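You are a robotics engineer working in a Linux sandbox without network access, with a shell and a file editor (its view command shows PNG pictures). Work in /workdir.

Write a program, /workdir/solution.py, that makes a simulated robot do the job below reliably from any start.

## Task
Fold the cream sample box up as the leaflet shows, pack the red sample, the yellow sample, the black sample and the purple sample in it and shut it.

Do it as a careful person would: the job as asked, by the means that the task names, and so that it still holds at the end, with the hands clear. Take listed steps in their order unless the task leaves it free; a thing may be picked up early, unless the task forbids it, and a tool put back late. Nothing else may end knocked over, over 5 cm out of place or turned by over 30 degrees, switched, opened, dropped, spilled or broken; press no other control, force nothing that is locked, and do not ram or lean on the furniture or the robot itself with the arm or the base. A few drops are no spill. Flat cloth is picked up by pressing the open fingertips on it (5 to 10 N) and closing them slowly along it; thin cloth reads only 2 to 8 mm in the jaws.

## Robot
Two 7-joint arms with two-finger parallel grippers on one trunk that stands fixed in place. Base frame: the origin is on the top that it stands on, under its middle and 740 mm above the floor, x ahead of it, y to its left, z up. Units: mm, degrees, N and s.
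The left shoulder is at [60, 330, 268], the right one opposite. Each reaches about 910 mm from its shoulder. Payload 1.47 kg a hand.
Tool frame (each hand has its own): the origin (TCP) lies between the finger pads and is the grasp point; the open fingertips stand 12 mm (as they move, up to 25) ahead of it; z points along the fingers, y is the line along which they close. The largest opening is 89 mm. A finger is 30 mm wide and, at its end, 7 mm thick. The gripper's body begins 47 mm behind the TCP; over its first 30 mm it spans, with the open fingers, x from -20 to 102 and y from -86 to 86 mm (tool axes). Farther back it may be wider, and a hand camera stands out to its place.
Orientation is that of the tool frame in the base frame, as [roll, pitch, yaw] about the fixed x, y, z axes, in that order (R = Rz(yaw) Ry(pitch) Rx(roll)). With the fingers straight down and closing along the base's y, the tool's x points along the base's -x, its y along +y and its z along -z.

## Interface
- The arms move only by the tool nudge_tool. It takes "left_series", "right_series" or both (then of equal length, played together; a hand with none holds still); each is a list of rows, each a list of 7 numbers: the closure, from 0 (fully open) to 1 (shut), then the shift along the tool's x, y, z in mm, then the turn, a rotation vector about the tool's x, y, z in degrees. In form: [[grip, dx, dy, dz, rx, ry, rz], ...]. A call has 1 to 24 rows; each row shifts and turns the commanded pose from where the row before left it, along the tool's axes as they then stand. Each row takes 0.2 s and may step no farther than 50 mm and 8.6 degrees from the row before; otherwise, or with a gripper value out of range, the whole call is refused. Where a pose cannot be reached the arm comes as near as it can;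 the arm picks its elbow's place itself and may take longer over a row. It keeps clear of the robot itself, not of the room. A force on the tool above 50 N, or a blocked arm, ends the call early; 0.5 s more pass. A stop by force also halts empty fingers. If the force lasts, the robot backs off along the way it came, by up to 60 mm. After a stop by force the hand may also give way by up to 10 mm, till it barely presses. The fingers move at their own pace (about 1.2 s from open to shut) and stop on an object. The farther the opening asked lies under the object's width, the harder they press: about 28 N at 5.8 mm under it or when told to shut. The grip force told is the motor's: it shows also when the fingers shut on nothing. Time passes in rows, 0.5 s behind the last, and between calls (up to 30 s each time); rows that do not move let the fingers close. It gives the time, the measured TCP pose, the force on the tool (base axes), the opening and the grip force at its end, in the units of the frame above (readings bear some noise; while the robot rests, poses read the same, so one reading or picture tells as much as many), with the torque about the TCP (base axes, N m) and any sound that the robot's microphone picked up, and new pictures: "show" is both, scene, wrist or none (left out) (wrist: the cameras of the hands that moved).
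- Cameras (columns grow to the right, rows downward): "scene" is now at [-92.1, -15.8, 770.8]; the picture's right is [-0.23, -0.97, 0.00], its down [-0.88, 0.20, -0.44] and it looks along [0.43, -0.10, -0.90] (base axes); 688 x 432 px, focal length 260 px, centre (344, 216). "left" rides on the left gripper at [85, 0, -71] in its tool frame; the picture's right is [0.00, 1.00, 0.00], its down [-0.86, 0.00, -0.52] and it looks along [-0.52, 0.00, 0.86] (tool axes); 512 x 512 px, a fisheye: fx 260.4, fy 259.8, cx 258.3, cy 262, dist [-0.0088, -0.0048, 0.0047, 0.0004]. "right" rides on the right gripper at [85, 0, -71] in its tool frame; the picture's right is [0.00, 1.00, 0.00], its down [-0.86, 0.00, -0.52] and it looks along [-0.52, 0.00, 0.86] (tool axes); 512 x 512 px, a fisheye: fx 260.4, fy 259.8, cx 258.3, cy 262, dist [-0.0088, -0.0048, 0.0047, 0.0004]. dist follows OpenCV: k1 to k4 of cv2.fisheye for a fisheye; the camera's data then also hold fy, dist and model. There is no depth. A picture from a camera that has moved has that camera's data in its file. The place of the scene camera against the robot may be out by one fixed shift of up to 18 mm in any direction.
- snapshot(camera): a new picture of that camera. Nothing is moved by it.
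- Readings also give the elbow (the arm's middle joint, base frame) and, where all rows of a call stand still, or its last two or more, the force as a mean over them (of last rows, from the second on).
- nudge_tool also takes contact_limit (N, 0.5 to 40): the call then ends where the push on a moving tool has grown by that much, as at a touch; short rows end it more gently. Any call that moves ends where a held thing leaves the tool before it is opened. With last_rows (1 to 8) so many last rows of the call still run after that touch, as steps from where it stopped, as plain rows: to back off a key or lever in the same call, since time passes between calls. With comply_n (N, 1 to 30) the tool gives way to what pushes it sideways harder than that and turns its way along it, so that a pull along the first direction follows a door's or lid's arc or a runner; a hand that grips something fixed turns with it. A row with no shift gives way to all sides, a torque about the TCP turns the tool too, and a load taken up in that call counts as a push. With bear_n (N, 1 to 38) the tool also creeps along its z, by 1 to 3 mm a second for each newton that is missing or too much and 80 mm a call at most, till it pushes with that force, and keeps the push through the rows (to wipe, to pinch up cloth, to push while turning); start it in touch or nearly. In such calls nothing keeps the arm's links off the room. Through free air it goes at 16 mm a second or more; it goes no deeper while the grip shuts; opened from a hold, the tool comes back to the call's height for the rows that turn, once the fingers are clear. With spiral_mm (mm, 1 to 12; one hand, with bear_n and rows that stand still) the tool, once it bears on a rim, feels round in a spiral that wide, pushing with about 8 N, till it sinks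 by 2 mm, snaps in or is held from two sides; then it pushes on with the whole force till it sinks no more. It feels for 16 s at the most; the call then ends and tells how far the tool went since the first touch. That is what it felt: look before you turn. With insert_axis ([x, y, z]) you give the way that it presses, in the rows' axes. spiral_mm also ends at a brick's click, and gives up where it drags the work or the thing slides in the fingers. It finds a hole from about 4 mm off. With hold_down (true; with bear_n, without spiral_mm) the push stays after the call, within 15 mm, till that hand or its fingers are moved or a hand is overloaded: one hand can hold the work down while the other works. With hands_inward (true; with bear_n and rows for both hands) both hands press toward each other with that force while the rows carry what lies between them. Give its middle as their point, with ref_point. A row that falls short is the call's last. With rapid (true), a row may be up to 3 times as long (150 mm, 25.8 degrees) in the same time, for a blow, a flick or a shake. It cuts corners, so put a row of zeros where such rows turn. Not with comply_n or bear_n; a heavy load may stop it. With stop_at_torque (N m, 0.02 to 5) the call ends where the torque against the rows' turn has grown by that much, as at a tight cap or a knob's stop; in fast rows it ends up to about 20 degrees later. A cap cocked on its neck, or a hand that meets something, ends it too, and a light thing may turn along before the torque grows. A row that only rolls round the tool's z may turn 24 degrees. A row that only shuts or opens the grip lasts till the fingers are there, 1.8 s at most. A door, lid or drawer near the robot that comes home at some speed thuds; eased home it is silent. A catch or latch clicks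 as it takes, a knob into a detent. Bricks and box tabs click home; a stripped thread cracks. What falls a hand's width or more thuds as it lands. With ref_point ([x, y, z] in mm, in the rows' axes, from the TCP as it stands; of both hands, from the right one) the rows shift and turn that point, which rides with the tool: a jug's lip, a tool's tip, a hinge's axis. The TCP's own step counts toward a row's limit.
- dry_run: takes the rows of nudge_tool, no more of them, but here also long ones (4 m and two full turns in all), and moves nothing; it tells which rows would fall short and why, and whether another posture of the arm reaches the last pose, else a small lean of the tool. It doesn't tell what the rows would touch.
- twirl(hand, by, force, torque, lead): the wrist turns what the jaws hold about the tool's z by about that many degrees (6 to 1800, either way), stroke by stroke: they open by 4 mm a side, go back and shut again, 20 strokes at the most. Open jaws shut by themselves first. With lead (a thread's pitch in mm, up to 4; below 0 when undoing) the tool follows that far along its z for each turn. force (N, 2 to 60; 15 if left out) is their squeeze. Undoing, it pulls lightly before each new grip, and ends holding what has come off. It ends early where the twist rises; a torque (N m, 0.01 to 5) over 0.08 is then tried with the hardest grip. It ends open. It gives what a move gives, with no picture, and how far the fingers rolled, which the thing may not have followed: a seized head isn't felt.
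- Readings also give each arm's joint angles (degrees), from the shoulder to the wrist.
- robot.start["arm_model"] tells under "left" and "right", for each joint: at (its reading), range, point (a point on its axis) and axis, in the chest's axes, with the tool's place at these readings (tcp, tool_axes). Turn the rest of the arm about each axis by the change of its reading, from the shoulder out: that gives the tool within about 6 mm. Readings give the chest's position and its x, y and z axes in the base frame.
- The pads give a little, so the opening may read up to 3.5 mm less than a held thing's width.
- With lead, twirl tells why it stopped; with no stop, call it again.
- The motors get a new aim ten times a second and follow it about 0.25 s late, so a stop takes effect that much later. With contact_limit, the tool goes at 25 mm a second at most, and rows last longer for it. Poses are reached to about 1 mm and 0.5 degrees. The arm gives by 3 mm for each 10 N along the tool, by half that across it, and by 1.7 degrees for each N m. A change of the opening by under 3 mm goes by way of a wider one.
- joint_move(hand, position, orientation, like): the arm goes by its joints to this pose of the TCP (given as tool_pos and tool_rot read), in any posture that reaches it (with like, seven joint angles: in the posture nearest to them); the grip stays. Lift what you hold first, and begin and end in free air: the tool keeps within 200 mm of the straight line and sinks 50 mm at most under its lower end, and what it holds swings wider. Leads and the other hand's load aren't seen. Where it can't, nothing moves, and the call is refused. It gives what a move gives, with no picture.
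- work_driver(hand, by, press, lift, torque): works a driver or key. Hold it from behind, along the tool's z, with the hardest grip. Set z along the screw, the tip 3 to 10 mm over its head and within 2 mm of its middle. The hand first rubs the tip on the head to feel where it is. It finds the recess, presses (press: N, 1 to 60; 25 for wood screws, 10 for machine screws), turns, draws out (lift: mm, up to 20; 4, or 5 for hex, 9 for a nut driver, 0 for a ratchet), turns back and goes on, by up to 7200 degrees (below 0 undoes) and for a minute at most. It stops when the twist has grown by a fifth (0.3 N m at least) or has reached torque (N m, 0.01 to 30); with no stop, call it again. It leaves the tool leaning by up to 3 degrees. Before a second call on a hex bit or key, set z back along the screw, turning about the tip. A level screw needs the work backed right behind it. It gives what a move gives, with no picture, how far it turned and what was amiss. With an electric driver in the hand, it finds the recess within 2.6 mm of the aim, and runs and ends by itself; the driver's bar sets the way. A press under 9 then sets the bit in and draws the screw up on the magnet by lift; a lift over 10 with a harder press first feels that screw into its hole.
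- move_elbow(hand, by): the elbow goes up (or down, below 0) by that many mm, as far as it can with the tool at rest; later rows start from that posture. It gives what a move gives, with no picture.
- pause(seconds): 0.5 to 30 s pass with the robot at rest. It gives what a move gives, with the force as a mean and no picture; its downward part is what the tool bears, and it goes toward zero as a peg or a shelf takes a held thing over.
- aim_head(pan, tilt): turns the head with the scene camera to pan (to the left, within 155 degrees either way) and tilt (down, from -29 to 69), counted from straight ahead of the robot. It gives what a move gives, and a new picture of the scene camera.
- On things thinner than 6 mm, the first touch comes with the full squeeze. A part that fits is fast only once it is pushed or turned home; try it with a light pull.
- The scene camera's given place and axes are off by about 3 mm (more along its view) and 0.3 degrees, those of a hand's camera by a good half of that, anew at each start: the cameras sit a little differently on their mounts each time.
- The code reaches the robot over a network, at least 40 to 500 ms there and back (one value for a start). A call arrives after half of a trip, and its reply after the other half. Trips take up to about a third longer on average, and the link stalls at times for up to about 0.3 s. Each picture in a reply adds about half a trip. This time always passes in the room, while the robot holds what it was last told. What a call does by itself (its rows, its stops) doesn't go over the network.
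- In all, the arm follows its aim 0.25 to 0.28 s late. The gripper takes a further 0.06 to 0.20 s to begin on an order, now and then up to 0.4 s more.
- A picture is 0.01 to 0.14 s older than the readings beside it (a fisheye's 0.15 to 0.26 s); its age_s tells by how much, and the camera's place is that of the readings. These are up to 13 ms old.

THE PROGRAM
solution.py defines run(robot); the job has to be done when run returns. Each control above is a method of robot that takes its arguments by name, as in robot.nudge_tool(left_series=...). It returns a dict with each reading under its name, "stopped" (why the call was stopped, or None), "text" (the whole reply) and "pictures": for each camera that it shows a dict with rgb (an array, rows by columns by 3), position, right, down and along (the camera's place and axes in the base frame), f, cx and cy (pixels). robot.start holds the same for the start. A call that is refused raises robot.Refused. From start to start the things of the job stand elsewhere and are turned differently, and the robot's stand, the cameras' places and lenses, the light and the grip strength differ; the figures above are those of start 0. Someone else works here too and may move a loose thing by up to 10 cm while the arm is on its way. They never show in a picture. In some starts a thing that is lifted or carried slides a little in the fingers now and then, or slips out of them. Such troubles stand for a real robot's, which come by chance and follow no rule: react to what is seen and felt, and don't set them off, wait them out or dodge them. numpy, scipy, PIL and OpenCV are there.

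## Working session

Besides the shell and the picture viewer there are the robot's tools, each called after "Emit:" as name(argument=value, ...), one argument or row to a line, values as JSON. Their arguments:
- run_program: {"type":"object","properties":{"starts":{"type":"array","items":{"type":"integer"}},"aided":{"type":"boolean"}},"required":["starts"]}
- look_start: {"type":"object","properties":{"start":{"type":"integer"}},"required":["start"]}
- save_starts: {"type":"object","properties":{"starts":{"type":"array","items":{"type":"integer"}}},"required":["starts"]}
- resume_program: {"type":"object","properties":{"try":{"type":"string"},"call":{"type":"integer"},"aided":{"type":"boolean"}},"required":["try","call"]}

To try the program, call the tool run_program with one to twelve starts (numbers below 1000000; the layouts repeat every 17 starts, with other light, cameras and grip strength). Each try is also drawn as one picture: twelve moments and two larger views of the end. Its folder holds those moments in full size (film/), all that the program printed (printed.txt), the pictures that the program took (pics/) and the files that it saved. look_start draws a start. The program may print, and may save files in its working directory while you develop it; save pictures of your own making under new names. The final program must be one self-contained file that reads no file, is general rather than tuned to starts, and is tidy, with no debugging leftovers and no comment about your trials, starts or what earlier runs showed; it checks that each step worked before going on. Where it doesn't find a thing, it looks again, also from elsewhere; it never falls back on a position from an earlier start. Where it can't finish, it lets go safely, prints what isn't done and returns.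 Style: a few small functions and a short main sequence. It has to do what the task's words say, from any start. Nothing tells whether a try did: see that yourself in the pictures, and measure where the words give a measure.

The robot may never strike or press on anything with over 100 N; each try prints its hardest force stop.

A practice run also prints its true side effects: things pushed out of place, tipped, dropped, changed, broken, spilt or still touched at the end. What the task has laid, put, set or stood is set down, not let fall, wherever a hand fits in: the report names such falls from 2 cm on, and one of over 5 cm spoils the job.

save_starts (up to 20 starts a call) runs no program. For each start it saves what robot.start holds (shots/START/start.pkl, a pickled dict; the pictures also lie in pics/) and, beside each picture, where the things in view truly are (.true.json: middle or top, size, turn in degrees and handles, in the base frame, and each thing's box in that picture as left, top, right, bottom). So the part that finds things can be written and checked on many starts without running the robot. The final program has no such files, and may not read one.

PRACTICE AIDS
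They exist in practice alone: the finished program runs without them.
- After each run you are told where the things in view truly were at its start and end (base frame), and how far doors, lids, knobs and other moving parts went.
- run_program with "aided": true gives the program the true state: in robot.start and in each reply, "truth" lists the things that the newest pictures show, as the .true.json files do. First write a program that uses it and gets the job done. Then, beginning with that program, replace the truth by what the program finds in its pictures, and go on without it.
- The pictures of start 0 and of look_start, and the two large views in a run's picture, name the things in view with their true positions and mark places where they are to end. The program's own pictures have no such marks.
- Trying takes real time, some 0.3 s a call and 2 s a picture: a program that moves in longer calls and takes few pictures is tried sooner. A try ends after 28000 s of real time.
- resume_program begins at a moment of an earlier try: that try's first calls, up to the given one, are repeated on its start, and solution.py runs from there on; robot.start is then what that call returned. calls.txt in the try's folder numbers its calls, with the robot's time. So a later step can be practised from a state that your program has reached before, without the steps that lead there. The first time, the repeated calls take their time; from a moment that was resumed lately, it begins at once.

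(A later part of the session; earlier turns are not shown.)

Emit:
run_program(
  starts=[102,103,104,105,107,108,109,110,113,114,115,118],
  aided=false,
)

```text
start 102: the program ran to its end; ended at 857 s after 512 calls; force stops 0; side effects: none; picture: runs/093_start102/film.png
truly, at the start (base frame, mm): cream sample box middle [185.0, -178.0, 2.0], turned -161.0 degrees; red sample middle [190.0, 189.0, 18.0], turned -34.0 degrees; cream sample box inside top [185.0, -179.0, 3.0], turned -161.0 degrees; yellow sample middle [253.0, 147.0, 18.0], turned -34.0 degrees; black sample middle [232.0, 252.0, 18.0], turned -34.0 degrees; purple sample middle [295.0, 210.0, 18.0], turned -34.0 degrees; sample board middle [242.0, 200.0, 4.0], turned -34.0 degrees; cream sample box left front ear middle [259.0, -56.0, 2.0], turned to -0.0 degrees (shut 90.0, open 0.0); cream sample box left side middle [288.0, -143.0, 2.0], turned to 0.0 degrees (shut 90.0, open 0.0); cream sample box left back ear middle [316.0, -227.0, 2.0], turned to 0.0 degrees (shut 90.0, open 0.0); cream sample box left lid wing middle [335.0, -313.0, 2.0], turned to 0.0 degrees (shut 90.0, open 0.0); cream sample box front wall middle [156.0, -93.0, 2.0], turned to -0.0 degrees (shut 90.0, open 0.0); cream sample box wall top middle [148.0, -69.0, 2.0], turned to -0.0 degrees (shut 90.0, open 0.0)
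truly, at the end (base frame, mm): cream sample box inside top [346.0, -87.0, 3.0], turned 4.0 degrees; cream sample box wall top middle [351.0, -152.0, 47.0], turned to 81.8 degrees (shut 90.0, open 0.0); cream sample box front wall middle [351.0, -155.0, 24.0], turned to 89.4 degrees (shut 90.0, open 0.0); cream sample box inner wall middle [351.0, -148.0, 25.0], turned to 97.2 degrees (shut 90.0, open 0.0); cream sample box right side middle [433.0, -82.0, 24.0], turned to 89.7 degrees (shut 90.0, open 0.0); cream sample box right lid wing middle [427.0, -78.0, 26.0], turned to 93.4 degrees (shut 90.0, open 0.0); cream sample box lid middle [346.0, -82.0, 43.0], turned to 95.6 degrees (shut 90.0, open 0.0); sample board middle [249.0, 195.0, 4.0], turned -34.0 degrees; cream sample box left side middle [260.0, -95.0, 24.0], turned to 91.5 degrees (shut 90.0, open 0.0); cream sample box back wall middle [341.0, -21.0, 24.0], turned to 87.4 degrees (shut 90.0, open 0.0)
truly, parts that move: cream sample box left front ear turns from 90 (shut) to 0 (open) degrees: -0 at the start, -54.8 to 154.8 on the way, 89.6 at the end; cream sample box left side turns from 90 (shut) to 0 (open) degrees: 0 at the start, 0 to 153.5 on the way, 91.5 at the end; cream sample box left back ear turns from 90 (shut) to 0 (open) degrees: 0 at the start, -54.8 to 160.8 on the way, 90.2 at the end; cream sample box left lid wing turns from 90 (shut) to 0 (open) degrees: 0 at the start, 0 to 157.2 on the way, 89.6 at the end; cream sample box front wall turns from 90 (shut) to 0 (open) degrees: -0 at the start, -0.2 to 90.7 on the way, 89.4 at the end; cream sample box wall top turns from 90 (shut) to 0 (open) degrees: -0 at the start, -0.5 to 84 on the way, 81.8 at the end; cream sample box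 lid flap turns from 90 (shut) to 0 (open) degrees: 0 at the start, 0 to 106.8 on the way, 84 at the end; cream sample box lid turns from 90 (shut) to 0 (open) degrees: -0 at the start, -3.7 to 95.6 on the way, 95.6 at the end
Setback: the sample has moved
The box is folded, packed and shut.

start 103: the program ran to its end; ended at 901 s after 568 calls; force stops 0; side effects: none; picture: runs/093_start103/film.png
truly, at the start (base frame, mm): cream sample box middle [193.0, -150.0, 2.0], turned 78.0 degrees; red sample middle [209.0, 216.0, 18.0], turned -148.0 degrees; cream sample box inside top [191.0, -150.0, 3.0], turned 78.0 degrees; yellow sample middle [145.0, 175.0, 18.0], turned -148.0 degrees; black sample middle [250.0, 151.0, 18.0], turned -148.0 degrees; purple sample middle [186.0, 111.0, 18.0], turned -148.0 degrees; cream sample box right front ear middle [306.0, -63.0, 2.0], turned to -0.0 degrees (shut 90.0, open 0.0); cream sample box inner wall middle [330.0, -180.0, 2.0], turned to 0.0 degrees (shut 90.0, open 0.0); cream sample box wall top middle [305.0, -175.0, 2.0], turned to -0.0 degrees (shut 90.0, open 0.0); cream sample box front wall middle [280.0, -169.0, 2.0], turned to -0.0 degrees (shut 90.0, open 0.0); cream sample box right side middle [216.0, -43.0, 2.0], turned to 0.0 degrees (shut 90.0, open 0.0); cream sample box left front ear middle [259.0, -276.0, 2.0], turned to -0.0 degrees (shut 90.0, open 0.0); sample board middle [198.0, 163.0, 4.0], turned -148.0 degrees; cream sample box right back ear middle [130.0, -25.0, 2.0], turned to 0.0 degrees (shut 90.0, open 0.0); cream sample box left side middle [169.0, -257.0, 2.0], turned to 0.0 degrees (shut 90.0, open 0.0); cream sample box back wall middle [106.0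, -131.0, 2.0], turned to -0.0 degrees (shut 90.0, open 0.0)
truly, at the end (base frame, mm): cream sample box inside top [332.0, 3.0, 3.0], turned -178.0 degrees; cream sample box wall top middle [329.0, 68.0, 47.0], turned to 79.5 degrees (shut 90.0, open 0.0); cream sample box front wall middle [329.0, 71.0, 24.0], turned to 89.5 degrees (shut 90.0, open 0.0); cream sample box back wall middle [334.0, -63.0, 24.0], turned to 87.5 degrees (shut 90.0, open 0.0); cream sample box inner wall middle [329.0, 64.0, 26.0], turned to 99.5 degrees (shut 90.0, open 0.0); cream sample box lid flap middle [330.0, 59.0, 22.0], turned to 84.0 degrees (shut 90.0, open 0.0); cream sample box left side middle [417.0, 7.0, 24.0], turned to 91.5 degrees (shut 90.0, open 0.0); sample board middle [198.0, 169.0, 4.0], turned -149.0 degrees; cream sample box lid middle [332.0, -3.0, 43.0], turned to 95.6 degrees (shut 90.0, open 0.0)
truly, parts that move: cream sample box right front ear turns from 90 (shut) to 0 (open) degrees: -0 at the start, -45.3 to 156.5 on the way, 89.6 at the end; cream sample box inner wall turns from 90 (shut) to 0 (open) degrees: 0 at the start, 0 to 129.1 on the way, 99.5 at the end; cream sample box wall top turns from 90 (shut) to 0 (open) degrees: -0 at the start, -0 to 81.8 on the way, 79.5 at the end; cream sample box front wall turns from 90 (shut) to 0 (open) degrees: -0 at the start, -1.3 to 90.7 on the way, 89.5 at the end; cream sample box right side turns from 90 (shut) to 0 (open) degrees: 0 at the start, 0 to 150.9 on the way, 90 at the end; cream sample box left front ear turns from 90 (shut) to 0 (open) degrees: -0 at the start, -40.6 to 157.8 on the way, 89.6 at the end; cream sample box right back ear turns from 90 (shut) to 0 (open) degrees: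 0 at the start, -45.3 to 163.1 on the way, 90.1 at the end; cream sample box left side turns from 90 (shut) to 0 (open) degrees: 0 at the start, 0 to 149.7 on the way, 91.5 at the end
Setback: the sample has moved
Setback: the box is not to be seen
The box is folded, packed and shut.

start 104: the program ran to its end; ended at 1029 s after 536 calls; force stops 0; side effects: none; picture: runs/093_start104/film.png
truly, at the start (base frame, mm): cream sample box middle [168.0, 163.0, 2.0], turned 64.0 degrees; red sample middle [2.0, 597.0, 18.0], turned -79.0 degrees; cream sample box inside top [166.0, 163.0, 3.0], turned 64.0 degrees; yellow sample middle [17.0, 522.0, 18.0], turned -79.0 degrees; black sample middle [76.0, 612.0, 18.0], turned -79.0 degrees; purple sample middle [91.0, 537.0, 18.0], turned -79.0 degrees; folded blue work t-shirt middle [62.0, 914.0, 29.0], turned 91.0 degrees; cream sample box inner wall middle [294.0, 101.0, 2.0], turned to -0.0 degrees (shut 90.0, open 0.0); sample board middle [47.0, 567.0, 4.0], turned -79.0 degrees; cream sample box wall top middle [271.0, 112.0, 2.0], turned to -0.0 degrees (shut 90.0, open 0.0); folded blue work t-shirt middle [45.0, 909.0, 9.0], turned 89.0 degrees; cream sample box front wall middle [248.0, 124.0, 2.0], turned to -0.0 degrees (shut 90.0, open 0.0); cream sample box left front ear middle [203.0, 24.0, 2.0], turned to -0.0 degrees (shut 90.0, open 0.0); cream sample box right front ear middle [298.0, 221.0, 2.0], turned to -0.0 degrees (shut 90.0, open 0.0); cream sample box left side middle [120.0, 64.0, 2.0], turned to 0.0 degrees (shut 90.0, open 0.0); cream sample box right side middle [215.0, 261.0, 2.0], turned to 0.0 degrees (shut 90.0, open 0.0)
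truly, at the end (base frame, mm): cream sample box inside top [265.0, -93.0, 3.0], turned 48.0 degrees; cream sample box wall top middle [314.0, -136.0, 47.0], turned to 80.1 degrees (shut 90.0, open 0.0); cream sample box front wall middle [316.0, -138.0, 24.0], turned to 89.4 degrees (shut 90.0, open 0.0); cream sample box inner wall middle [311.0, -134.0, 26.0], turned to 98.8 degrees (shut 90.0, open 0.0); cream sample box lid middle [261.0, -89.0, 43.0], turned to 95.5 degrees (shut 90.0, open 0.0); cream sample box left side middle [209.0, -158.0, 24.0], turned to 91.1 degrees (shut 90.0, open 0.0); cream sample box right side middle [324.0, -29.0, 24.0], turned to 89.7 degrees (shut 90.0, open 0.0)
truly, parts that move: cream sample box inner wall turns from 90 (shut) to 0 (open) degrees: -0 at the start, -0 to 133.4 on the way, 98.8 at the end; cream sample box wall top turns from 90 (shut) to 0 (open) degrees: -0 at the start, -1.8 to 82.5 on the way, 80.1 at the end; cream sample box front wall turns from 90 (shut) to 0 (open) degrees: -0 at the start, -1.7 to 90.7 on the way, 89.4 at the end; cream sample box left front ear turns from 90 (shut) to 0 (open) degrees: -0 at the start, -45.8 to 158 on the way, 89.6 at the end; cream sample box right front ear turns from 90 (shut) to 0 (open) degrees: -0 at the start, -46 to 153 on the way, 89.6 at the end; cream sample box left side turns from 90 (shut) to 0 (open) degrees: 0 at the start, 0 to 151 on the way, 91.1 at the end; cream sample box right side turns from 90 (shut) to 0 (open) degrees: 0 at the start, 0 to 151 on the way, 89.7 at the end; cream sample box back wall turns from 90 (shut) to 0 (open) degrees: -0 at the start, -0.8 to 90.7 on the way, 87.5 at the end
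Setback: the sample has moved
The box is folded, packed and shut.

start 105: the program ran to its end; ended at 800 s after 498 calls; force stops 0; side effects: none; picture: runs/093_start105/film.png
truly, at the start (base frame, mm): cream sample box middle [315.0, -195.0, 2.0], turned 89.0 degrees; red sample middle [304.0, 192.0, 18.0], turned -168.0 degrees; cream sample box inside top [313.0, -195.0, 3.0], turned 89.0 degrees; yellow sample middle [229.0, 175.0, 18.0], turned -168.0 degrees; black sample middle [320.0, 117.0, 18.0], turned -168.0 degrees; purple sample middle [246.0, 101.0, 18.0], turned -168.0 degrees; cream sample box wall top middle [430.0, -197.0, 2.0], turned to -0.0 degrees (shut 90.0, open 0.0); cream sample box inner wall middle [455.0, -198.0, 2.0], turned to -0.0 degrees (shut 90.0, open 0.0); cream sample box front wall middle [404.0, -197.0, 2.0], turned to -0.0 degrees (shut 90.0, open 0.0); cream sample box right front ear middle [408.0, -88.0, 2.0], turned to -0.0 degrees (shut 90.0, open 0.0); cream sample box right side middle [317.0, -86.0, 2.0], turned to 0.0 degrees (shut 90.0, open 0.0); cream sample box left front ear middle [405.0, -306.0, 2.0], turned to -0.0 degrees (shut 90.0, open 0.0); cream sample box left side middle [313.0, -305.0, 2.0], turned to 0.0 degrees (shut 90.0, open 0.0); cream sample box back wall middle [226.0, -194.0, 2.0], turned to -0.0 degrees (shut 90.0, open 0.0); cream sample box right back ear middle [228.0, -85.0, 2.0], turned to 0.0 degrees (shut 90.0, open 0.0); sample board middle [275.0, 146.0, 4.0], turned -168.0 degrees
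truly, at the end (base frame, mm): cream sample box inside top [348.0, -123.0, 3.0], turned -3.0 degrees; cream sample box wall top middle [345.0, -188.0, 47.0], turned to 81.5 degrees (shut 90.0, open 0.0); cream sample box front wall middle [344.0, -192.0, 24.0], turned to 89.4 degrees (shut 90.0, open 0.0); cream sample box inner wall middle [345.0, -185.0, 25.0], turned to 97.5 degrees (shut 90.0, open 0.0); cream sample box lid flap middle [345.0, -180.0, 22.0], turned to 84.4 degrees (shut 90.0, open 0.0); cream sample box right side middle [434.0, -129.0, 24.0], turned to 89.7 degrees (shut 90.0, open 0.0); cream sample box right lid wing middle [429.0, -124.0, 26.0], turned to 91.4 degrees (shut 90.0, open 0.0); cream sample box lid middle [348.0, -118.0, 43.0], turned to 95.3 degrees (shut 90.0, open 0.0); sample board middle [275.0, 145.0, 4.0], turned -168.0 degrees; cream sample box left side middle [262.0, -121.0, 24.0], turned to 91.5 degrees (shut 90.0, open 0.0); cream sample box back wall middle [351.0, -57.0, 24.0], turned to 87.8 degrees (shut 90.0, open 0.0)
truly, parts that move: cream sample box wall top turns from 90 (shut) to 0 (open) degrees: -0 at the start, -0.1 to 84.1 on the way, 81.5 at the end; cream sample box inner wall turns from 90 (shut) to 0 (open) degrees: -0 at the start, -0 to 134.4 on the way, 97.5 at the end; cream sample box front wall turns from 90 (shut) to 0 (open) degrees: -0 at the start, -0.2 to 90.7 on the way, 89.4 at the end; cream sample box right front ear turns from 90 (shut) to 0 (open) degrees: -0 at the start, -51.8 to 154.6 on the way, 89.6 at the end; cream sample box right side turns from 90 (shut) to 0 (open) degrees: 0 at the start, 0 to 152.7 on the way, 89.7 at the end; cream sample box left front ear turns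 from 90 (shut) to 0 (open) degrees: -0 at the start, -54.2 to 153.2 on the way, 89.6 at the end; cream sample box left side turns from 90 (shut) to 0 (open) degrees: 0 at the start, 0 to 153.4 on the way, 91.5 at the end; cream sample box back wall turns from 90 (shut) to 0 (open) degrees: -0 at the start, -1.2 to 90.7 on the way, 87.8 at the end
The box is folded, packed and shut.

start 107: the program ran to its end; ended at 851 s after 505 calls; force stops 0; side effects: none; picture: runs/093_start107/film.png
truly, at the start (base frame, mm): cream sample box middle [167.0, 125.0, 2.0], turned -76.0 degrees; red sample middle [239.0, -159.0, 18.0], turned 165.0 degrees; cream sample box inside top [168.0, 125.0, 3.0], turned -76.0 degrees; yellow sample middle [166.0, -140.0, 18.0], turned 165.0 degrees; black sample middle [220.0, -233.0, 18.0], turned 165.0 degrees; purple sample middle [146.0, -213.0, 18.0], turned 165.0 degrees; blue work t-shirt middle [592.0, -533.0, 48.0], its own corners (two of the hem, then the upper outer ends) [[498.0, -541.0, 8.0], [602.0, -513.0, 6.0], [512.0, -662.0, 16.0], [523.0, -473.0, 5.0]], the middle of its top edge [703.0, -565.0, 8.0], 12% lying open; cream sample box right lid wing middle [361.0, 71.0, 2.0], turned to 0.0 degrees (shut 90.0, open 0.0); folded blue work t-shirt middle [189.0, -564.0, 29.0], turned -89.0 degrees; folded blue work t-shirt middle [206.0, -559.0, 9.0], turned -91.0 degrees; white laundry tub middle [600.0, -555.0, 45.0], turned -90.0 degrees; cream sample box right back ear middle [279.0, 40.0, 2.0], turned to 0.0 degrees (shut 90.0, open 0.0); cream sample box lid flap middle [412.0, 186.0, 2.0], turned to 0.0 degrees (shut 90.0, open 0.0); cream sample box lid middle [335.0, 167.0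, 2.0], turned to -0.0 degrees (shut 90.0, open 0.0); cream sample box back wall middle [253.0, 146.0, 2.0], turned to -0.0 degrees (shut 90.0, open 0.0); cream sample box right side middle [193.0, 19.0, 2.0], turned to 0.0 degrees (shut 90.0, open 0.0)
truly, at the end (base frame, mm): cream sample box inside top [385.0, 3.0, 3.0], turned -110.0 degrees; sample box leaflet middle [502.0, 481.0, 133.0], turned -92.0 degrees; blue work t-shirt middle [592.0, -533.0, 48.0], its own corners (two of the hem, then the upper outer ends) [[498.0, -541.0, 8.0], [602.0, -513.0, 6.0], [512.0, -662.0, 16.0], [523.0, -473.0, 5.0]], the middle of its top edge [703.0, -565.0, 8.0], 12% lying open; cream sample box left side middle [413.0, 84.0, 24.0], turned to 91.5 degrees (shut 90.0, open 0.0); white laundry tub middle [600.0, -555.0, 45.0], turned -90.0 degrees; cream sample box right lid wing middle [359.0, -75.0, 26.0], turned to 89.8 degrees (shut 90.0, open 0.0); cream sample box right side middle [353.0, -78.0, 24.0], turned to 89.9 degrees (shut 90.0, open 0.0); cream sample box back wall middle [446.0, -20.0, 24.0], turned to 87.8 degrees (shut 90.0, open 0.0); cream sample box wall top middle [323.0, 25.0, 47.0], turned to 81.8 degrees (shut 90.0, open 0.0); cream sample box lid middle [389.0, 1.0, 43.0], turned to 95.2 degrees (shut 90.0, open 0.0); sample board middle [196.0, -188.0, 4.0], turned 166.0 degrees; cream sample box inner wall middle [327.0, 24.0, 25.0], turned to 97.2 degrees (shut 90.0, open 0.0); cream sample box front wall middle [320.0, 27.0, 24.0], turned to 89.4 degrees (shut 90.0, open 0.0)
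truly, parts that move: cream sample box right lid wing turns from 90 (shut) to 0 (open) degrees: 0 at the start, 0 to 156.6 on the way, 89.8 at the end; cream sample box right back ear turns from 90 (shut) to 0 (open) degrees: 0 at the start, -45.8 to 160.1 on the way, 92.8 at the end; cream sample box lid flap turns from 90 (shut) to 0 (open) degrees: 0 at the start, -0.1 to 102.5 on the way, 84.4 at the end; cream sample box lid turns from 90 (shut) to 0 (open) degrees: -0 at the start, -4.3 to 95.2 on the way, 95.2 at the end; cream sample box back wall turns from 90 (shut) to 0 (open) degrees: -0 at the start, -0.6 to 90.7 on the way, 87.8 at the end; cream sample box right side turns from 90 (shut) to 0 (open) degrees: 0 at the start, 0 to 151 on the way, 89.9 at the end; cream sample box left lid wing turns from 90 (shut) to 0 (open) degrees: 0 at the start, 0 to 155.9 on the way, 91.2 at the end; cream sample box left back ear turns from 90 (shut) to 0 (open) degrees: 0 at the start, -53.7 to 156.4 on the way, 90.6 at the end
Setback: stopped (right hand): the arm was blocked (forearm on something outside); the commanded pose is now the measured one
The box is folded, packed and shut.

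start 108: the program ran to its end; ended at 1104 s after 563 calls; force stops 0; side effects: none; picture: runs/093_start108/film.png
truly, at the start (base frame, mm): cream sample box middle [293.0, -36.0, 2.0], turned 120.0 degrees; red sample middle [417.0, 221.0, 18.0], turned -2.0 degrees; cream sample box inside top [292.0, -36.0, 3.0], turned 120.0 degrees; yellow sample middle [493.0, 218.0, 18.0], turned -2.0 degrees; black sample middle [420.0, 296.0, 18.0], turned -2.0 degrees; purple sample middle [496.0, 293.0, 18.0], turned -2.0 degrees; cream sample box front wall middle [370.0, 10.0, 2.0], turned to -0.0 degrees (shut 90.0, open 0.0); cream sample box left front ear middle [427.0, -83.0, 2.0], turned to -0.0 degrees (shut 90.0, open 0.0); cream sample box wall top middle [393.0, 23.0, 2.0], turned to -0.0 degrees (shut 90.0, open 0.0); cream sample box inner wall middle [415.0, 35.0, 2.0], turned to 0.0 degrees (shut 90.0, open 0.0); cream sample box left side middle [348.0, -130.0, 2.0], turned to -0.0 degrees (shut 90.0, open 0.0); folded blue work t-shirt middle [690.0, 532.0, 29.0], turned 46.0 degrees; folded blue work t-shirt middle [674.0, 541.0, 9.0], turned 44.0 degrees; sample board middle [457.0, 257.0, 4.0], turned -2.0 degrees; cream sample box right front ear middle [317.0, 105.0, 2.0], turned to -0.0 degrees (shut 90.0, open 0.0); cream sample box back wall middle [216.0, -81.0, 2.0], turned to -0.0 degrees (shut 90.0, open 0.0)
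truly, at the end (base frame, mm): cream sample box inside top [347.0, 1.0, 3.0], turned -107.0 degrees; sample board middle [470.0, 255.0, 4.0], turned 3.0 degrees; cream sample box left side middle [370.0, 84.0, 24.0], turned to 91.3 degrees (shut 90.0, open 0.0); cream sample box right lid wing middle [326.0, -78.0, 26.0], turned to 89.4 degrees (shut 90.0, open 0.0); cream sample box right side middle [320.0, -81.0, 24.0], turned to 89.7 degrees (shut 90.0, open 0.0); folded blue work t-shirt middle [690.0, 532.0, 29.0], turned 46.0 degrees; folded blue work t-shirt middle [674.0, 541.0, 9.0], turned 44.0 degrees; cream sample box back wall middle [410.0, -18.0, 24.0], turned to 87.5 degrees (shut 90.0, open 0.0); cream sample box lid middle [352.0, 0.0, 43.0], turned to 95.6 degrees (shut 90.0, open 0.0)
truly, parts that move: cream sample box front wall turns from 90 (shut) to 0 (open) degrees: -0 at the start, -0.2 to 90.7 on the way, 89.5 at the end; cream sample box left front ear turns from 90 (shut) to 0 (open) degrees: -0 at the start, -46.5 to 155.1 on the way, 89.6 at the end; cream sample box wall top turns from 90 (shut) to 0 (open) degrees: -0 at the start, -0 to 80.4 on the way, 77.8 at the end; cream sample box inner wall turns from 90 (shut) to 0 (open) degrees: 0 at the start, 0 to 132.9 on the way, 101.1 at the end; cream sample box left side turns from 90 (shut) to 0 (open) degrees: -0 at the start, -0 to 151.2 on the way, 91.3 at the end; cream sample box right front ear turns from 90 (shut) to 0 (open) degrees: -0 at the start, -56 to 155.1 on the way, 89.6 at the end; cream sample box back wall turns from 90 (shut) to 0 (open) degrees: -0 at the start, -0.9 to 90.7 on the way, 87.5 at the end; cream sample box left back ear turns from 90 (shut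) to 0 (open) degrees: 0 at the start, -46.4 to 162.3 on the way, 90.8 at the end
Setback: the edge slips off the fingers
Setback: the box is not to be seen
The box is folded, packed and shut.

start 109: the program ran to its end; ended at 981 s after 489 calls; force stops 0; side effects: none; picture: runs/093_start109/film.png
truly, at the start (base frame, mm): cream sample box middle [163.0, 130.0, 2.0], turned -98.0 degrees; red sample middle [189.0, -238.0, 18.0], turned -11.0 degrees; cream sample box inside top [165.0, 130.0, 3.0], turned -98.0 degrees; yellow sample middle [264.0, -252.0, 18.0], turned -11.0 degrees; black sample middle [203.0, -163.0, 18.0], turned -11.0 degrees; purple sample middle [278.0, -177.0, 18.0], turned -11.0 degrees; cream sample box lid flap middle [413.0, 94.0, 2.0], turned to 0.0 degrees (shut 90.0, open 0.0); cream sample box lid middle [335.0, 106.0, 2.0], turned to -0.0 degrees (shut 90.0, open 0.0); cream sample box right lid wing middle [324.0, 8.0, 2.0], turned to 0.0 degrees (shut 90.0, open 0.0); cream sample box left lid wing middle [351.0, 203.0, 2.0], turned to 0.0 degrees (shut 90.0, open 0.0); cream sample box back wall middle [252.0, 118.0, 2.0], turned to -0.0 degrees (shut 90.0, open 0.0); cream sample box right back ear middle [236.0, 10.0, 2.0], turned to 0.0 degrees (shut 90.0, open 0.0); cream sample box left back ear middle [266.0, 225.0, 2.0], turned to 0.0 degrees (shut 90.0, open 0.0); sample board middle [234.0, -207.0, 4.0], turned -11.0 degrees; blue work t-shirt middle [592.0, -533.0, 48.0], its own corners (two of the hem, then the upper outer ends) [[498.0, -541.0, 8.0], [602.0, -513.0, 6.0], [512.0, -662.0, 16.0], [523.0, -473.0, 5.0]], the middle of its top edge [703.0, -565.0, 8.0], 12% lying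 open; cream sample box right side middle [148.0, 22.0, 2.0], turned to 0.0 degrees (shut 90.0, open 0.0)
truly, at the end (base frame, mm): cream sample box inside top [336.0, -29.0, 3.0], turned -111.0 degrees; sample box leaflet middle [478.0, 509.0, 133.0], turned -100.0 degrees; blue work t-shirt middle [592.0, -533.0, 48.0], its own corners (two of the hem, then the upper outer ends) [[498.0, -541.0, 8.0], [602.0, -513.0, 6.0], [512.0, -662.0, 16.0], [523.0, -473.0, 5.0]], the middle of its top edge [703.0, -565.0, 8.0], 12% lying open; white laundry tub middle [600.0, -555.0, 45.0], turned -90.0 degrees; cream sample box right side middle [304.0, -108.0, 24.0], turned to 91.3 degrees (shut 90.0, open 0.0); sample board middle [241.0, -210.0, 4.0], turned -11.0 degrees; cream sample box back wall middle [398.0, -52.0, 24.0], turned to 87.5 degrees (shut 90.0, open 0.0); cream sample box left side middle [366.0, 53.0, 24.0], turned to 89.7 degrees (shut 90.0, open 0.0); cream sample box lid middle [341.0, -30.0, 43.0], turned to 95.5 degrees (shut 90.0, open 0.0)
truly, parts that move: cream sample box lid flap turns from 90 (shut) to 0 (open) degrees: 0 at the start, 0 to 103 on the way, 84.1 at the end; cream sample box lid turns from 90 (shut) to 0 (open) degrees: -0 at the start, -6.1 to 95.5 on the way, 95.5 at the end; cream sample box right lid wing turns from 90 (shut) to 0 (open) degrees: 0 at the start, 0 to 155.3 on the way, 89.3 at the end; cream sample box left lid wing turns from 90 (shut) to 0 (open) degrees: 0 at the start, 0 to 157.8 on the way, 92.7 at the end; cream sample box back wall turns from 90 (shut) to 0 (open) degrees: -0 at the start, -0.8 to 90.7 on the way, 87.5 at the end; cream sample box right back ear turns from 90 (shut) to 0 (open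) degrees: 0 at the start, -58.4 to 161.4 on the way, 90.6 at the end; cream sample box left back ear turns from 90 (shut) to 0 (open) degrees: 0 at the start, -54.1 to 160.6 on the way, 90.4 at the end; cream sample box right side turns from 90 (shut) to 0 (open) degrees: 0 at the start, 0 to 154.6 on the way, 91.3 at the end
The box is folded, packed and shut.

start 110: the program ran to its end; ended at 1182 s after 640 calls; force stops 1, the hardest at 50 N; side effects: none; picture: runs/093_start110/film.png
truly, at the start (base frame, mm): cream sample box middle [171.0, -131.0, 2.0], turned 140.0 degrees; red sample middle [297.0, 239.0, 18.0], turned 145.0 degrees; cream sample box inside top [170.0, -133.0, 3.0], turned 140.0 degrees; yellow sample middle [235.0, 282.0, 18.0], turned 145.0 degrees; black sample middle [254.0, 177.0, 18.0], turned 145.0 degrees; purple sample middle [191.0, 220.0, 18.0], turned 145.0 degrees; cream sample box left front ear middle [314.0, -132.0, 2.0], turned to -0.0 degrees (shut 90.0, open 0.0); cream sample box inner wall middle [262.0, -24.0, 2.0], turned to 0.0 degrees (shut 90.0, open 0.0); cream sample box wall top middle [245.0, -43.0, 2.0], turned to -0.0 degrees (shut 90.0, open 0.0); cream sample box front wall middle [229.0, -63.0, 2.0], turned to -0.0 degrees (shut 90.0, open 0.0); sample board middle [244.0, 230.0, 4.0], turned 145.0 degrees; cream sample box left side middle [254.0, -202.0, 2.0], turned to 0.0 degrees (shut 90.0, open 0.0); cream sample box right front ear middle [147.0, 9.0, 2.0], turned to -0.0 degrees (shut 90.0, open 0.0); cream sample box left back ear middle [197.0, -269.0, 2.0], turned to 0.0 degrees (shut 90.0, open 0.0); cream sample box right side middle [88.0, -61.0, 2.0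], turned to 0.0 degrees (shut 90.0, open 0.0)
truly, at the end (base frame, mm): cream sample box middle [305.0, 13.0, 2.0], turned -42.0 degrees; red sample middle [306.0, 266.0, 18.0], turned 154.0 degrees; cream sample box inside top [306.0, 15.0, 3.0], turned -42.0 degrees; yellow sample middle [238.0, 299.0, 18.0], turned 154.0 degrees; black sample middle [273.0, 197.0, 18.0], turned 154.0 degrees; purple sample middle [205.0, 230.0, 18.0], turned 154.0 degrees; cream sample box lid flap middle [474.0, 201.0, 1.0], turned to 0.0 degrees (shut 90.0, open 0.0); cream sample box left lid wing middle [350.0, 210.0, 2.0], turned to 0.1 degrees (shut 90.0, open 0.0); cream sample box lid middle [421.0, 142.0, 2.0], turned to -0.2 degrees (shut 90.0, open 0.0); sample board middle [256.0, 248.0, 4.0], turned 154.0 degrees; cream sample box left back ear middle [293.0, 142.0, 24.0], turned to -19.6 degrees (shut 90.0, open 0.0); cream sample box right lid wing middle [496.0, 78.0, 2.0], turned to 0.1 degrees (shut 90.0, open 0.0); cream sample box back wall middle [365.0, 80.0, 2.0], turned to 0.1 degrees (shut 90.0, open 0.0); cream sample box right front ear middle [305.0, -74.0, 24.0], turned to 86.1 degrees (shut 90.0, open 0.0); cream sample box right side middle [370.0, -45.0, 24.0], turned to 89.3 degrees (shut 90.0, open 0.0); cream sample box right back ear middle [434.0, 16.0, 24.0], turned to -16.3 degrees (shut 90.0, open 0.0)
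truly, parts that move: cream sample box left front ear turns from 90 (shut) to 0 (open) degrees: -0 at the start, -49.6 to 156.3 on the way, 92.5 at the end; cream sample box inner wall turns from 90 (shut) to 0 (open) degrees: 0 at the start, 0 to 154.5 on the way, 92.6 at the end; cream sample box wall top turns from 90 (shut) to 0 (open) degrees: -0 at the start, -0 to 25.8 on the way, 12.6 at the end; cream sample box front wall turns from 90 (shut) to 0 (open) degrees: -0 at the start, -0.8 to 67.3 on the way, 12.4 at the end; cream sample box left side turns from 90 (shut) to 0 (open) degrees: 0 at the start, 0 to 152 on the way, 88.5 at the end; cream sample box right front ear turns from 90 (shut) to 0 (open) degrees: -0 at the start, -56 to 155.3 on the way, 86.1 at the end; cream sample box left back ear turns from 90 (shut) to 0 (open) degrees: 0 at the start, -49.5 to 0.1 on the way, -19.6 at the end; cream sample box right side turns from 90 (shut) to 0 (open) degrees: 0 at the start, 0 to 153.9 on the way, 89.3 at the end
Setback: stopped in row 3 (left hand): the force on the tool passed its limit at 50 N (the readings are from after the stop); the commanded pose is now the measured one
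Setback: stopped (left hand): the arm was blocked; the commanded pose is now the measured one
Setback: the front wall has not stayed folded
Setback: the front wall has not stayed folded
Setback: the front wall has not stayed folded
Setback: the front wall has not stayed folded
Setback: the front wall has not stayed folded
Setback: the front wall has not stayed folded
Setback: the fingers meet nothing
Not done: front wall, right back ear, left back ear, lid flap, right lid wing, left lid wing, back wall, red sample, yellow sample, black sample, purple sample, lid.

start 113: the program ran to its end; ended at 843 s after 496 calls; force stops 1, the hardest at 50 N; side effects: none; picture: runs/093_start113/film.png
truly, at the start (base frame, mm): cream sample box middle [167.0, -56.0, 2.0], turned 100.0 degrees; red sample middle [168.0, 281.0, 18.0], turned -90.0 degrees; cream sample box inside top [166.0, -56.0, 3.0], turned 100.0 degrees; yellow sample middle [167.0, 205.0, 18.0], turned -90.0 degrees; black sample middle [244.0, 280.0, 18.0], turned -90.0 degrees; purple sample middle [243.0, 204.0, 18.0], turned -90.0 degrees; cream sample box inner wall middle [306.0, -31.0, 2.0], turned to 0.0 degrees (shut 90.0, open 0.0); folded blue work t-shirt middle [162.0, 614.0, 29.0], turned 91.0 degrees; cream sample box wall top middle [280.0, -35.0, 2.0], turned to -0.0 degrees (shut 90.0, open 0.0); cream sample box front wall middle [255.0, -40.0, 2.0], turned to -0.0 degrees (shut 90.0, open 0.0); folded blue work t-shirt middle [144.0, 609.0, 9.0], turned 89.0 degrees; cream sample box right front ear middle [238.0, 68.0, 2.0], turned to -0.0 degrees (shut 90.0, open 0.0); cream sample box left front ear middle [277.0, -147.0, 2.0], turned to -0.0 degrees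 (shut 90.0, open 0.0); sample board middle [206.0, 243.0, 4.0], turned -90.0 degrees
truly, at the end (base frame, mm): cream sample box inside top [316.0, -36.0, 3.0], turned 3.0 degrees; cream sample box wall top middle [319.0, -101.0, 47.0], turned to 78.2 degrees (shut 90.0, open 0.0); cream sample box front wall middle [319.0, -104.0, 24.0], turned to 89.5 degrees (shut 90.0, open 0.0); cream sample box inner wall middle [319.0, -97.0, 26.0], turned to 100.7 degrees (shut 90.0, open 0.0); sample board middle [202.0, 234.0, 4.0], turned -92.0 degrees; cream sample box right side middle [403.0, -34.0, 24.0], turned to 89.6 degrees (shut 90.0, open 0.0); cream sample box right lid wing middle [397.0, -29.0, 26.0], turned to 92.5 degrees (shut 90.0, open 0.0); cream sample box lid middle [316.0, -31.0, 43.0], turned to 94.6 degrees (shut 90.0, open 0.0); cream sample box back wall middle [313.0, 29.0, 24.0], turned to 88.3 degrees (shut 90.0, open 0.0)
truly, parts that move: cream sample box inner wall turns from 90 (shut) to 0 (open) degrees: 0 at the start, 0 to 132 on the way, 100.7 at the end; cream sample box wall top turns from 90 (shut) to 0 (open) degrees: -0 at the start, -0.5 to 80.8 on the way, 78.2 at the end; cream sample box front wall turns from 90 (shut) to 0 (open) degrees: -0 at the start, -0.2 to 90.7 on the way, 89.5 at the end; cream sample box right front ear turns from 90 (shut) to 0 (open) degrees: -0 at the start, -47.7 to 154.5 on the way, 89.6 at the end; cream sample box left front ear turns from 90 (shut) to 0 (open) degrees: -0 at the start, -54 to 155.4 on the way, 89.6 at the end; cream sample box left side turns from 90 (shut) to 0 (open) degrees: 0 at the start, 0 to 153.3 on the way, 91.5 at the end; cream sample box right side turns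 from 90 (shut) to 0 (open) degrees: 0 at the start, 0 to 151.5 on the way, 89.6 at the end; cream sample box back wall turns from 90 (shut) to 0 (open) degrees: -0 at the start, -0.7 to 90.6 on the way, 88.3 at the end
Setback: stopped (right hand): the force on the tool passed its limit at 50 N (the readings are from after the stop) (hand on the other arm); the commanded pose is now the measured one
The box is folded, packed and shut.

start 114: the program ran to its end; ended at 867 s after 510 calls; force stops 0; side effects: none; picture: runs/093_start114/film.png
truly, at the start (base frame, mm): cream sample box middle [272.0, -72.0, 2.0], turned 62.0 degrees; red sample middle [214.0, 209.0, 18.0], turned 22.0 degrees; cream sample box inside top [271.0, -71.0, 3.0], turned 62.0 degrees; yellow sample middle [285.0, 237.0, 18.0], turned 22.0 degrees; black sample middle [186.0, 279.0, 18.0], turned 22.0 degrees; purple sample middle [257.0, 307.0, 18.0], turned 22.0 degrees; cream sample box right front ear middle [404.0, -19.0, 2.0], turned to -0.0 degrees (shut 90.0, open 0.0); sample board middle [236.0, 258.0, 4.0], turned 22.0 degrees; cream sample box right side middle [323.0, 24.0, 2.0], turned to 0.0 degrees (shut 90.0, open 0.0); folded blue work t-shirt middle [162.0, 614.0, 29.0], turned 91.0 degrees; cream sample box inner wall middle [397.0, -138.0, 2.0], turned to -0.0 degrees (shut 90.0, open 0.0); cream sample box wall top middle [374.0, -126.0, 2.0], turned to -0.0 degrees (shut 90.0, open 0.0); cream sample box front wall middle [351.0, -114.0, 2.0], turned to -0.0 degrees (shut 90.0, open 0.0); folded blue work t-shirt middle [144.0, 609.0, 9.0], turned 89.0 degrees; cream sample box right back ear middle [245.0, 66.0, 2.0], turned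 to 0.0 degrees (shut 90.0, open 0.0); cream sample box back wall middle [193.0, -30.0, 2.0], turned to -0.0 degrees (shut 90.0, open 0.0)
truly, at the end (base frame, mm): cream sample box inside top [332.0, -51.0, 3.0], turned 0.0 degrees; cream sample box wall top middle [332.0, -117.0, 47.0], turned to 78.5 degrees (shut 90.0, open 0.0); cream sample box front wall middle [332.0, -120.0, 24.0], turned to 89.5 degrees (shut 90.0, open 0.0); cream sample box inner wall middle [332.0, -113.0, 26.0], turned to 100.4 degrees (shut 90.0, open 0.0); sample board middle [238.0, 263.0, 4.0], turned 20.0 degrees; cream sample box right side middle [419.0, -53.0, 24.0], turned to 89.7 degrees (shut 90.0, open 0.0); cream sample box right lid wing middle [414.0, -48.0, 26.0], turned to 91.2 degrees (shut 90.0, open 0.0); cream sample box lid middle [332.0, -46.0, 43.0], turned to 95.6 degrees (shut 90.0, open 0.0)
truly, parts that move: cream sample box right front ear turns from 90 (shut) to 0 (open) degrees: -0 at the start, -45.1 to 154.9 on the way, 89.6 at the end; cream sample box right side turns from 90 (shut) to 0 (open) degrees: 0 at the start, 0 to 150.9 on the way, 89.7 at the end; cream sample box inner wall turns from 90 (shut) to 0 (open) degrees: -0 at the start, -0 to 132.6 on the way, 100.4 at the end; cream sample box wall top turns from 90 (shut) to 0 (open) degrees: -0 at the start, -0 to 81 on the way, 78.5 at the end; cream sample box front wall turns from 90 (shut) to 0 (open) degrees: -0 at the start, -0.2 to 90.7 on the way, 89.5 at the end; cream sample box right back ear turns from 90 (shut) to 0 (open) degrees: 0 at the start, -45.1 to 161.7 on the way, 90.1 at the end; cream sample box back wall turns from 90 (shut) to 0 (open) degrees: -0 at the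 start, -0.8 to 90.7 on the way, 87.5 at the end; cream sample box left front ear turns from 90 (shut) to 0 (open) degrees: -0 at the start, -50.2 to 155.4 on the way, 89.6 at the end
The box is folded, packed and shut.

start 115: the program ran to its end; ended at 940 s after 481 calls; force stops 0; side effects: none; picture: runs/093_start115/film.png
truly, at the start (base frame, mm): cream sample box middle [196.0, 4.0, 2.0], turned 85.0 degrees; red sample middle [314.0, 256.0, 18.0], turned 155.0 degrees; cream sample box inside top [194.0, 4.0, 3.0], turned 85.0 degrees; yellow sample middle [245.0, 289.0, 18.0], turned 155.0 degrees; black sample middle [282.0, 188.0, 18.0], turned 155.0 degrees; purple sample middle [213.0, 220.0, 18.0], turned 155.0 degrees; cream sample box inner wall middle [336.0, -9.0, 2.0], turned to 0.0 degrees (shut 90.0, open 0.0); cream sample box wall top middle [311.0, -7.0, 2.0], turned to -0.0 degrees (shut 90.0, open 0.0); cream sample box front wall middle [285.0, -5.0, 2.0], turned to -0.0 degrees (shut 90.0, open 0.0); cream sample box right front ear middle [297.0, 104.0, 2.0], turned to -0.0 degrees (shut 90.0, open 0.0); cream sample box left front ear middle [277.0, -113.0, 2.0], turned to -0.0 degrees (shut 90.0, open 0.0); cream sample box right side middle [206.0, 112.0, 2.0], turned to 0.0 degrees (shut 90.0, open 0.0); cream sample box left side middle [186.0, -105.0, 2.0], turned to 0.0 degrees (shut 90.0, open 0.0); sample board middle [263.0, 238.0, 4.0], turned 155.0 degrees; folded blue work t-shirt middle [162.0, 714.0, 29.0], turned 91.0 degrees; folded blue work t-shirt middle [144.0, 709.0, 9.0], turned 89.0 degrees
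truly, at the end (base frame, mm): cream sample box inside top [355.0, -136.0, 3.0], turned -5.0 degrees; cream sample box wall top middle [350.0, -201.0, 47.0], turned to 81.0 degrees (shut 90.0, open 0.0); cream sample box front wall middle [349.0, -204.0, 24.0], turned to 89.4 degrees (shut 90.0, open 0.0); cream sample box inner wall middle [350.0, -197.0, 25.0], turned to 98.0 degrees (shut 90.0, open 0.0); cream sample box lid flap middle [350.0, -193.0, 22.0], turned to 84.4 degrees (shut 90.0, open 0.0); cream sample box right side middle [441.0, -146.0, 24.0], turned to 91.2 degrees (shut 90.0, open 0.0); cream sample box lid middle [356.0, -131.0, 43.0], turned to 95.3 degrees (shut 90.0, open 0.0); sample board middle [263.0, 225.0, 4.0], turned 154.0 degrees; cream sample box left side middle [269.0, -130.0, 24.0], turned to 89.9 degrees (shut 90.0, open 0.0); cream sample box back wall middle [361.0, -71.0, 24.0], turned to 87.7 degrees (shut 90.0, open 0.0)
truly, parts that move: cream sample box inner wall turns from 90 (shut) to 0 (open) degrees: 0 at the start, 0 to 136.2 on the way, 98 at the end; cream sample box wall top turns from 90 (shut) to 0 (open) degrees: -0 at the start, -0.4 to 83.9 on the way, 81 at the end; cream sample box front wall turns from 90 (shut) to 0 (open) degrees: -0 at the start, -0.2 to 90.7 on the way, 89.4 at the end; cream sample box right front ear turns from 90 (shut) to 0 (open) degrees: -0 at the start, -54.4 to 154.3 on the way, 89.6 at the end; cream sample box left front ear turns from 90 (shut) to 0 (open) degrees: -0 at the start, -48.6 to 155.7 on the way, 89.6 at the end; cream sample box right side turns from 90 (shut) to 0 (open) degrees: 0 at the start, 0 to 153.3 on the way, 91.2 at the end; cream sample box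 left side turns from 90 (shut) to 0 (open) degrees: 0 at the start, 0 to 151.7 on the way, 89.9 at the end; cream sample box back wall turns from 90 (shut) to 0 (open) degrees: -0 at the start, -1 to 90.7 on the way, 87.7 at the end
The box is folded, packed and shut.

start 118: the program ran to its end; ended at 776 s after 482 calls; force stops 0; side effects: none; picture: runs/093_start118/film.png
truly, at the start (base frame, mm): cream sample box middle [222.0, -104.0, 2.0], turned 103.0 degrees; red sample middle [231.0, 287.0, 18.0], turned -111.0 degrees; cream sample box inside top [220.0, -104.0, 3.0], turned 103.0 degrees; yellow sample middle [204.0, 216.0, 18.0], turned -111.0 degrees; black sample middle [302.0, 260.0, 18.0], turned -111.0 degrees; purple sample middle [275.0, 189.0, 18.0], turned -111.0 degrees; cream sample box inner wall middle [359.0, -73.0, 2.0], turned to 0.0 degrees (shut 90.0, open 0.0); cream sample box wall top middle [334.0, -78.0, 2.0], turned to -0.0 degrees (shut 90.0, open 0.0); cream sample box front wall middle [309.0, -84.0, 2.0], turned to -0.0 degrees (shut 90.0, open 0.0); cream sample box right front ear middle [287.0, 23.0, 2.0], turned to -0.0 degrees (shut 90.0, open 0.0); sample board middle [253.0, 238.0, 4.0], turned -111.0 degrees; cream sample box left front ear middle [335.0, -190.0, 2.0], turned to -0.0 degrees (shut 90.0, open 0.0); cream sample box right side middle [198.0, 3.0, 2.0], turned to 0.0 degrees (shut 90.0, open 0.0); folded blue work t-shirt middle [162.0, 614.0, 29.0], turned 91.0 degrees; cream sample box left side middle [246.0, -210.0, 2.0], turned to 0.0 degrees (shut 90.0, open 0.0); folded blue work t-shirt middle [144.0, 609.0, 9.0], turned 89.0 degrees
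truly, at the end (base frame, mm): cream sample box inside top [350.0, -155.0, 3.0], turned -5.0 degrees; cream sample box wall top middle [343.0, -220.0, 47.0], turned to 80.9 degrees (shut 90.0, open 0.0); cream sample box front wall middle [343.0, -223.0, 24.0], turned to 89.4 degrees (shut 90.0, open 0.0); cream sample box inner wall middle [344.0, -216.0, 25.0], turned to 98.1 degrees (shut 90.0, open 0.0); cream sample box right side middle [436.0, -165.0, 24.0], turned to 89.8 degrees (shut 90.0, open 0.0); cream sample box right lid wing middle [431.0, -159.0, 26.0], turned to 92.4 degrees (shut 90.0, open 0.0); cream sample box lid flap middle [344.0, -212.0, 22.0], turned to 84.1 degrees (shut 90.0, open 0.0); cream sample box lid middle [350.0, -150.0, 43.0], turned to 95.5 degrees (shut 90.0, open 0.0); sample board middle [255.0, 239.0, 4.0], turned -113.0 degrees; cream sample box back wall middle [356.0, -89.0, 24.0], turned to 87.5 degrees (shut 90.0, open 0.0); cream sample box left side middle [264.0, -149.0, 24.0], turned to 91.5 degrees (shut 90.0, open 0.0)
truly, parts that move: cream sample box inner wall turns from 90 (shut) to 0 (open) degrees: 0 at the start, 0 to 130.5 on the way, 98.1 at the end; cream sample box wall top turns from 90 (shut) to 0 (open) degrees: -0 at the start, -0 to 83.6 on the way, 80.9 at the end; cream sample box front wall turns from 90 (shut) to 0 (open) degrees: -0 at the start, -0.2 to 90.7 on the way, 89.4 at the end; cream sample box right front ear turns from 90 (shut) to 0 (open) degrees: -0 at the start, -44.5 to 155.6 on the way, 89.6 at the end; cream sample box left front ear turns from 90 (shut) to 0 (open) degrees: -0 at the start, -53.9 to 156.8 on the way, 89.6 at the end; cream sample box right side turns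 from 90 (shut) to 0 (open) degrees: 0 at the start, 0 to 150.7 on the way, 89.8 at the end; cream sample box left side turns from 90 (shut) to 0 (open) degrees: 0 at the start, 0 to 153.2 on the way, 91.5 at the end; cream sample box back wall turns from 90 (shut) to 0 (open) degrees: -0 at the start, -0.7 to 90.7 on the way, 87.5 at the end
The box is folded, packed and shut.
```

```bash
cd /workdir; cp solution.py /tmp/sol093.py; ls runs/093_start110 runs/093_start110/film; ls runs/093_start110/pics | wc -l; grep -n -i "stop\|block" runs/093_start110/calls.txt | cut -c1-200 | head; sed -n 1,5p runs/093_start110/calls.txt | cut -c1-250;  grep -n -i "stop\|block" runs/093_start113/calls.txt runs/093_start107/calls.txt| cut -c1-250
```

```text
runs/093_start110:
calls.txt
film
film.png
pics
printed.txt
solution.py

runs/093_start110/film:
00_0s.png
01_35s.png
02_86s.png
03_128s.png
04_179s.png
05_278s.png
06_389s.png
07_604s.png
08_711s.png
09_837s.png
10_1034s.png
11_1182s.png
180
1 3.5 s joint_move
2 7.3 s joint_move
3 7.5 s snapshot
4 11.1 s joint_move
5 11.2 s snapshot
```

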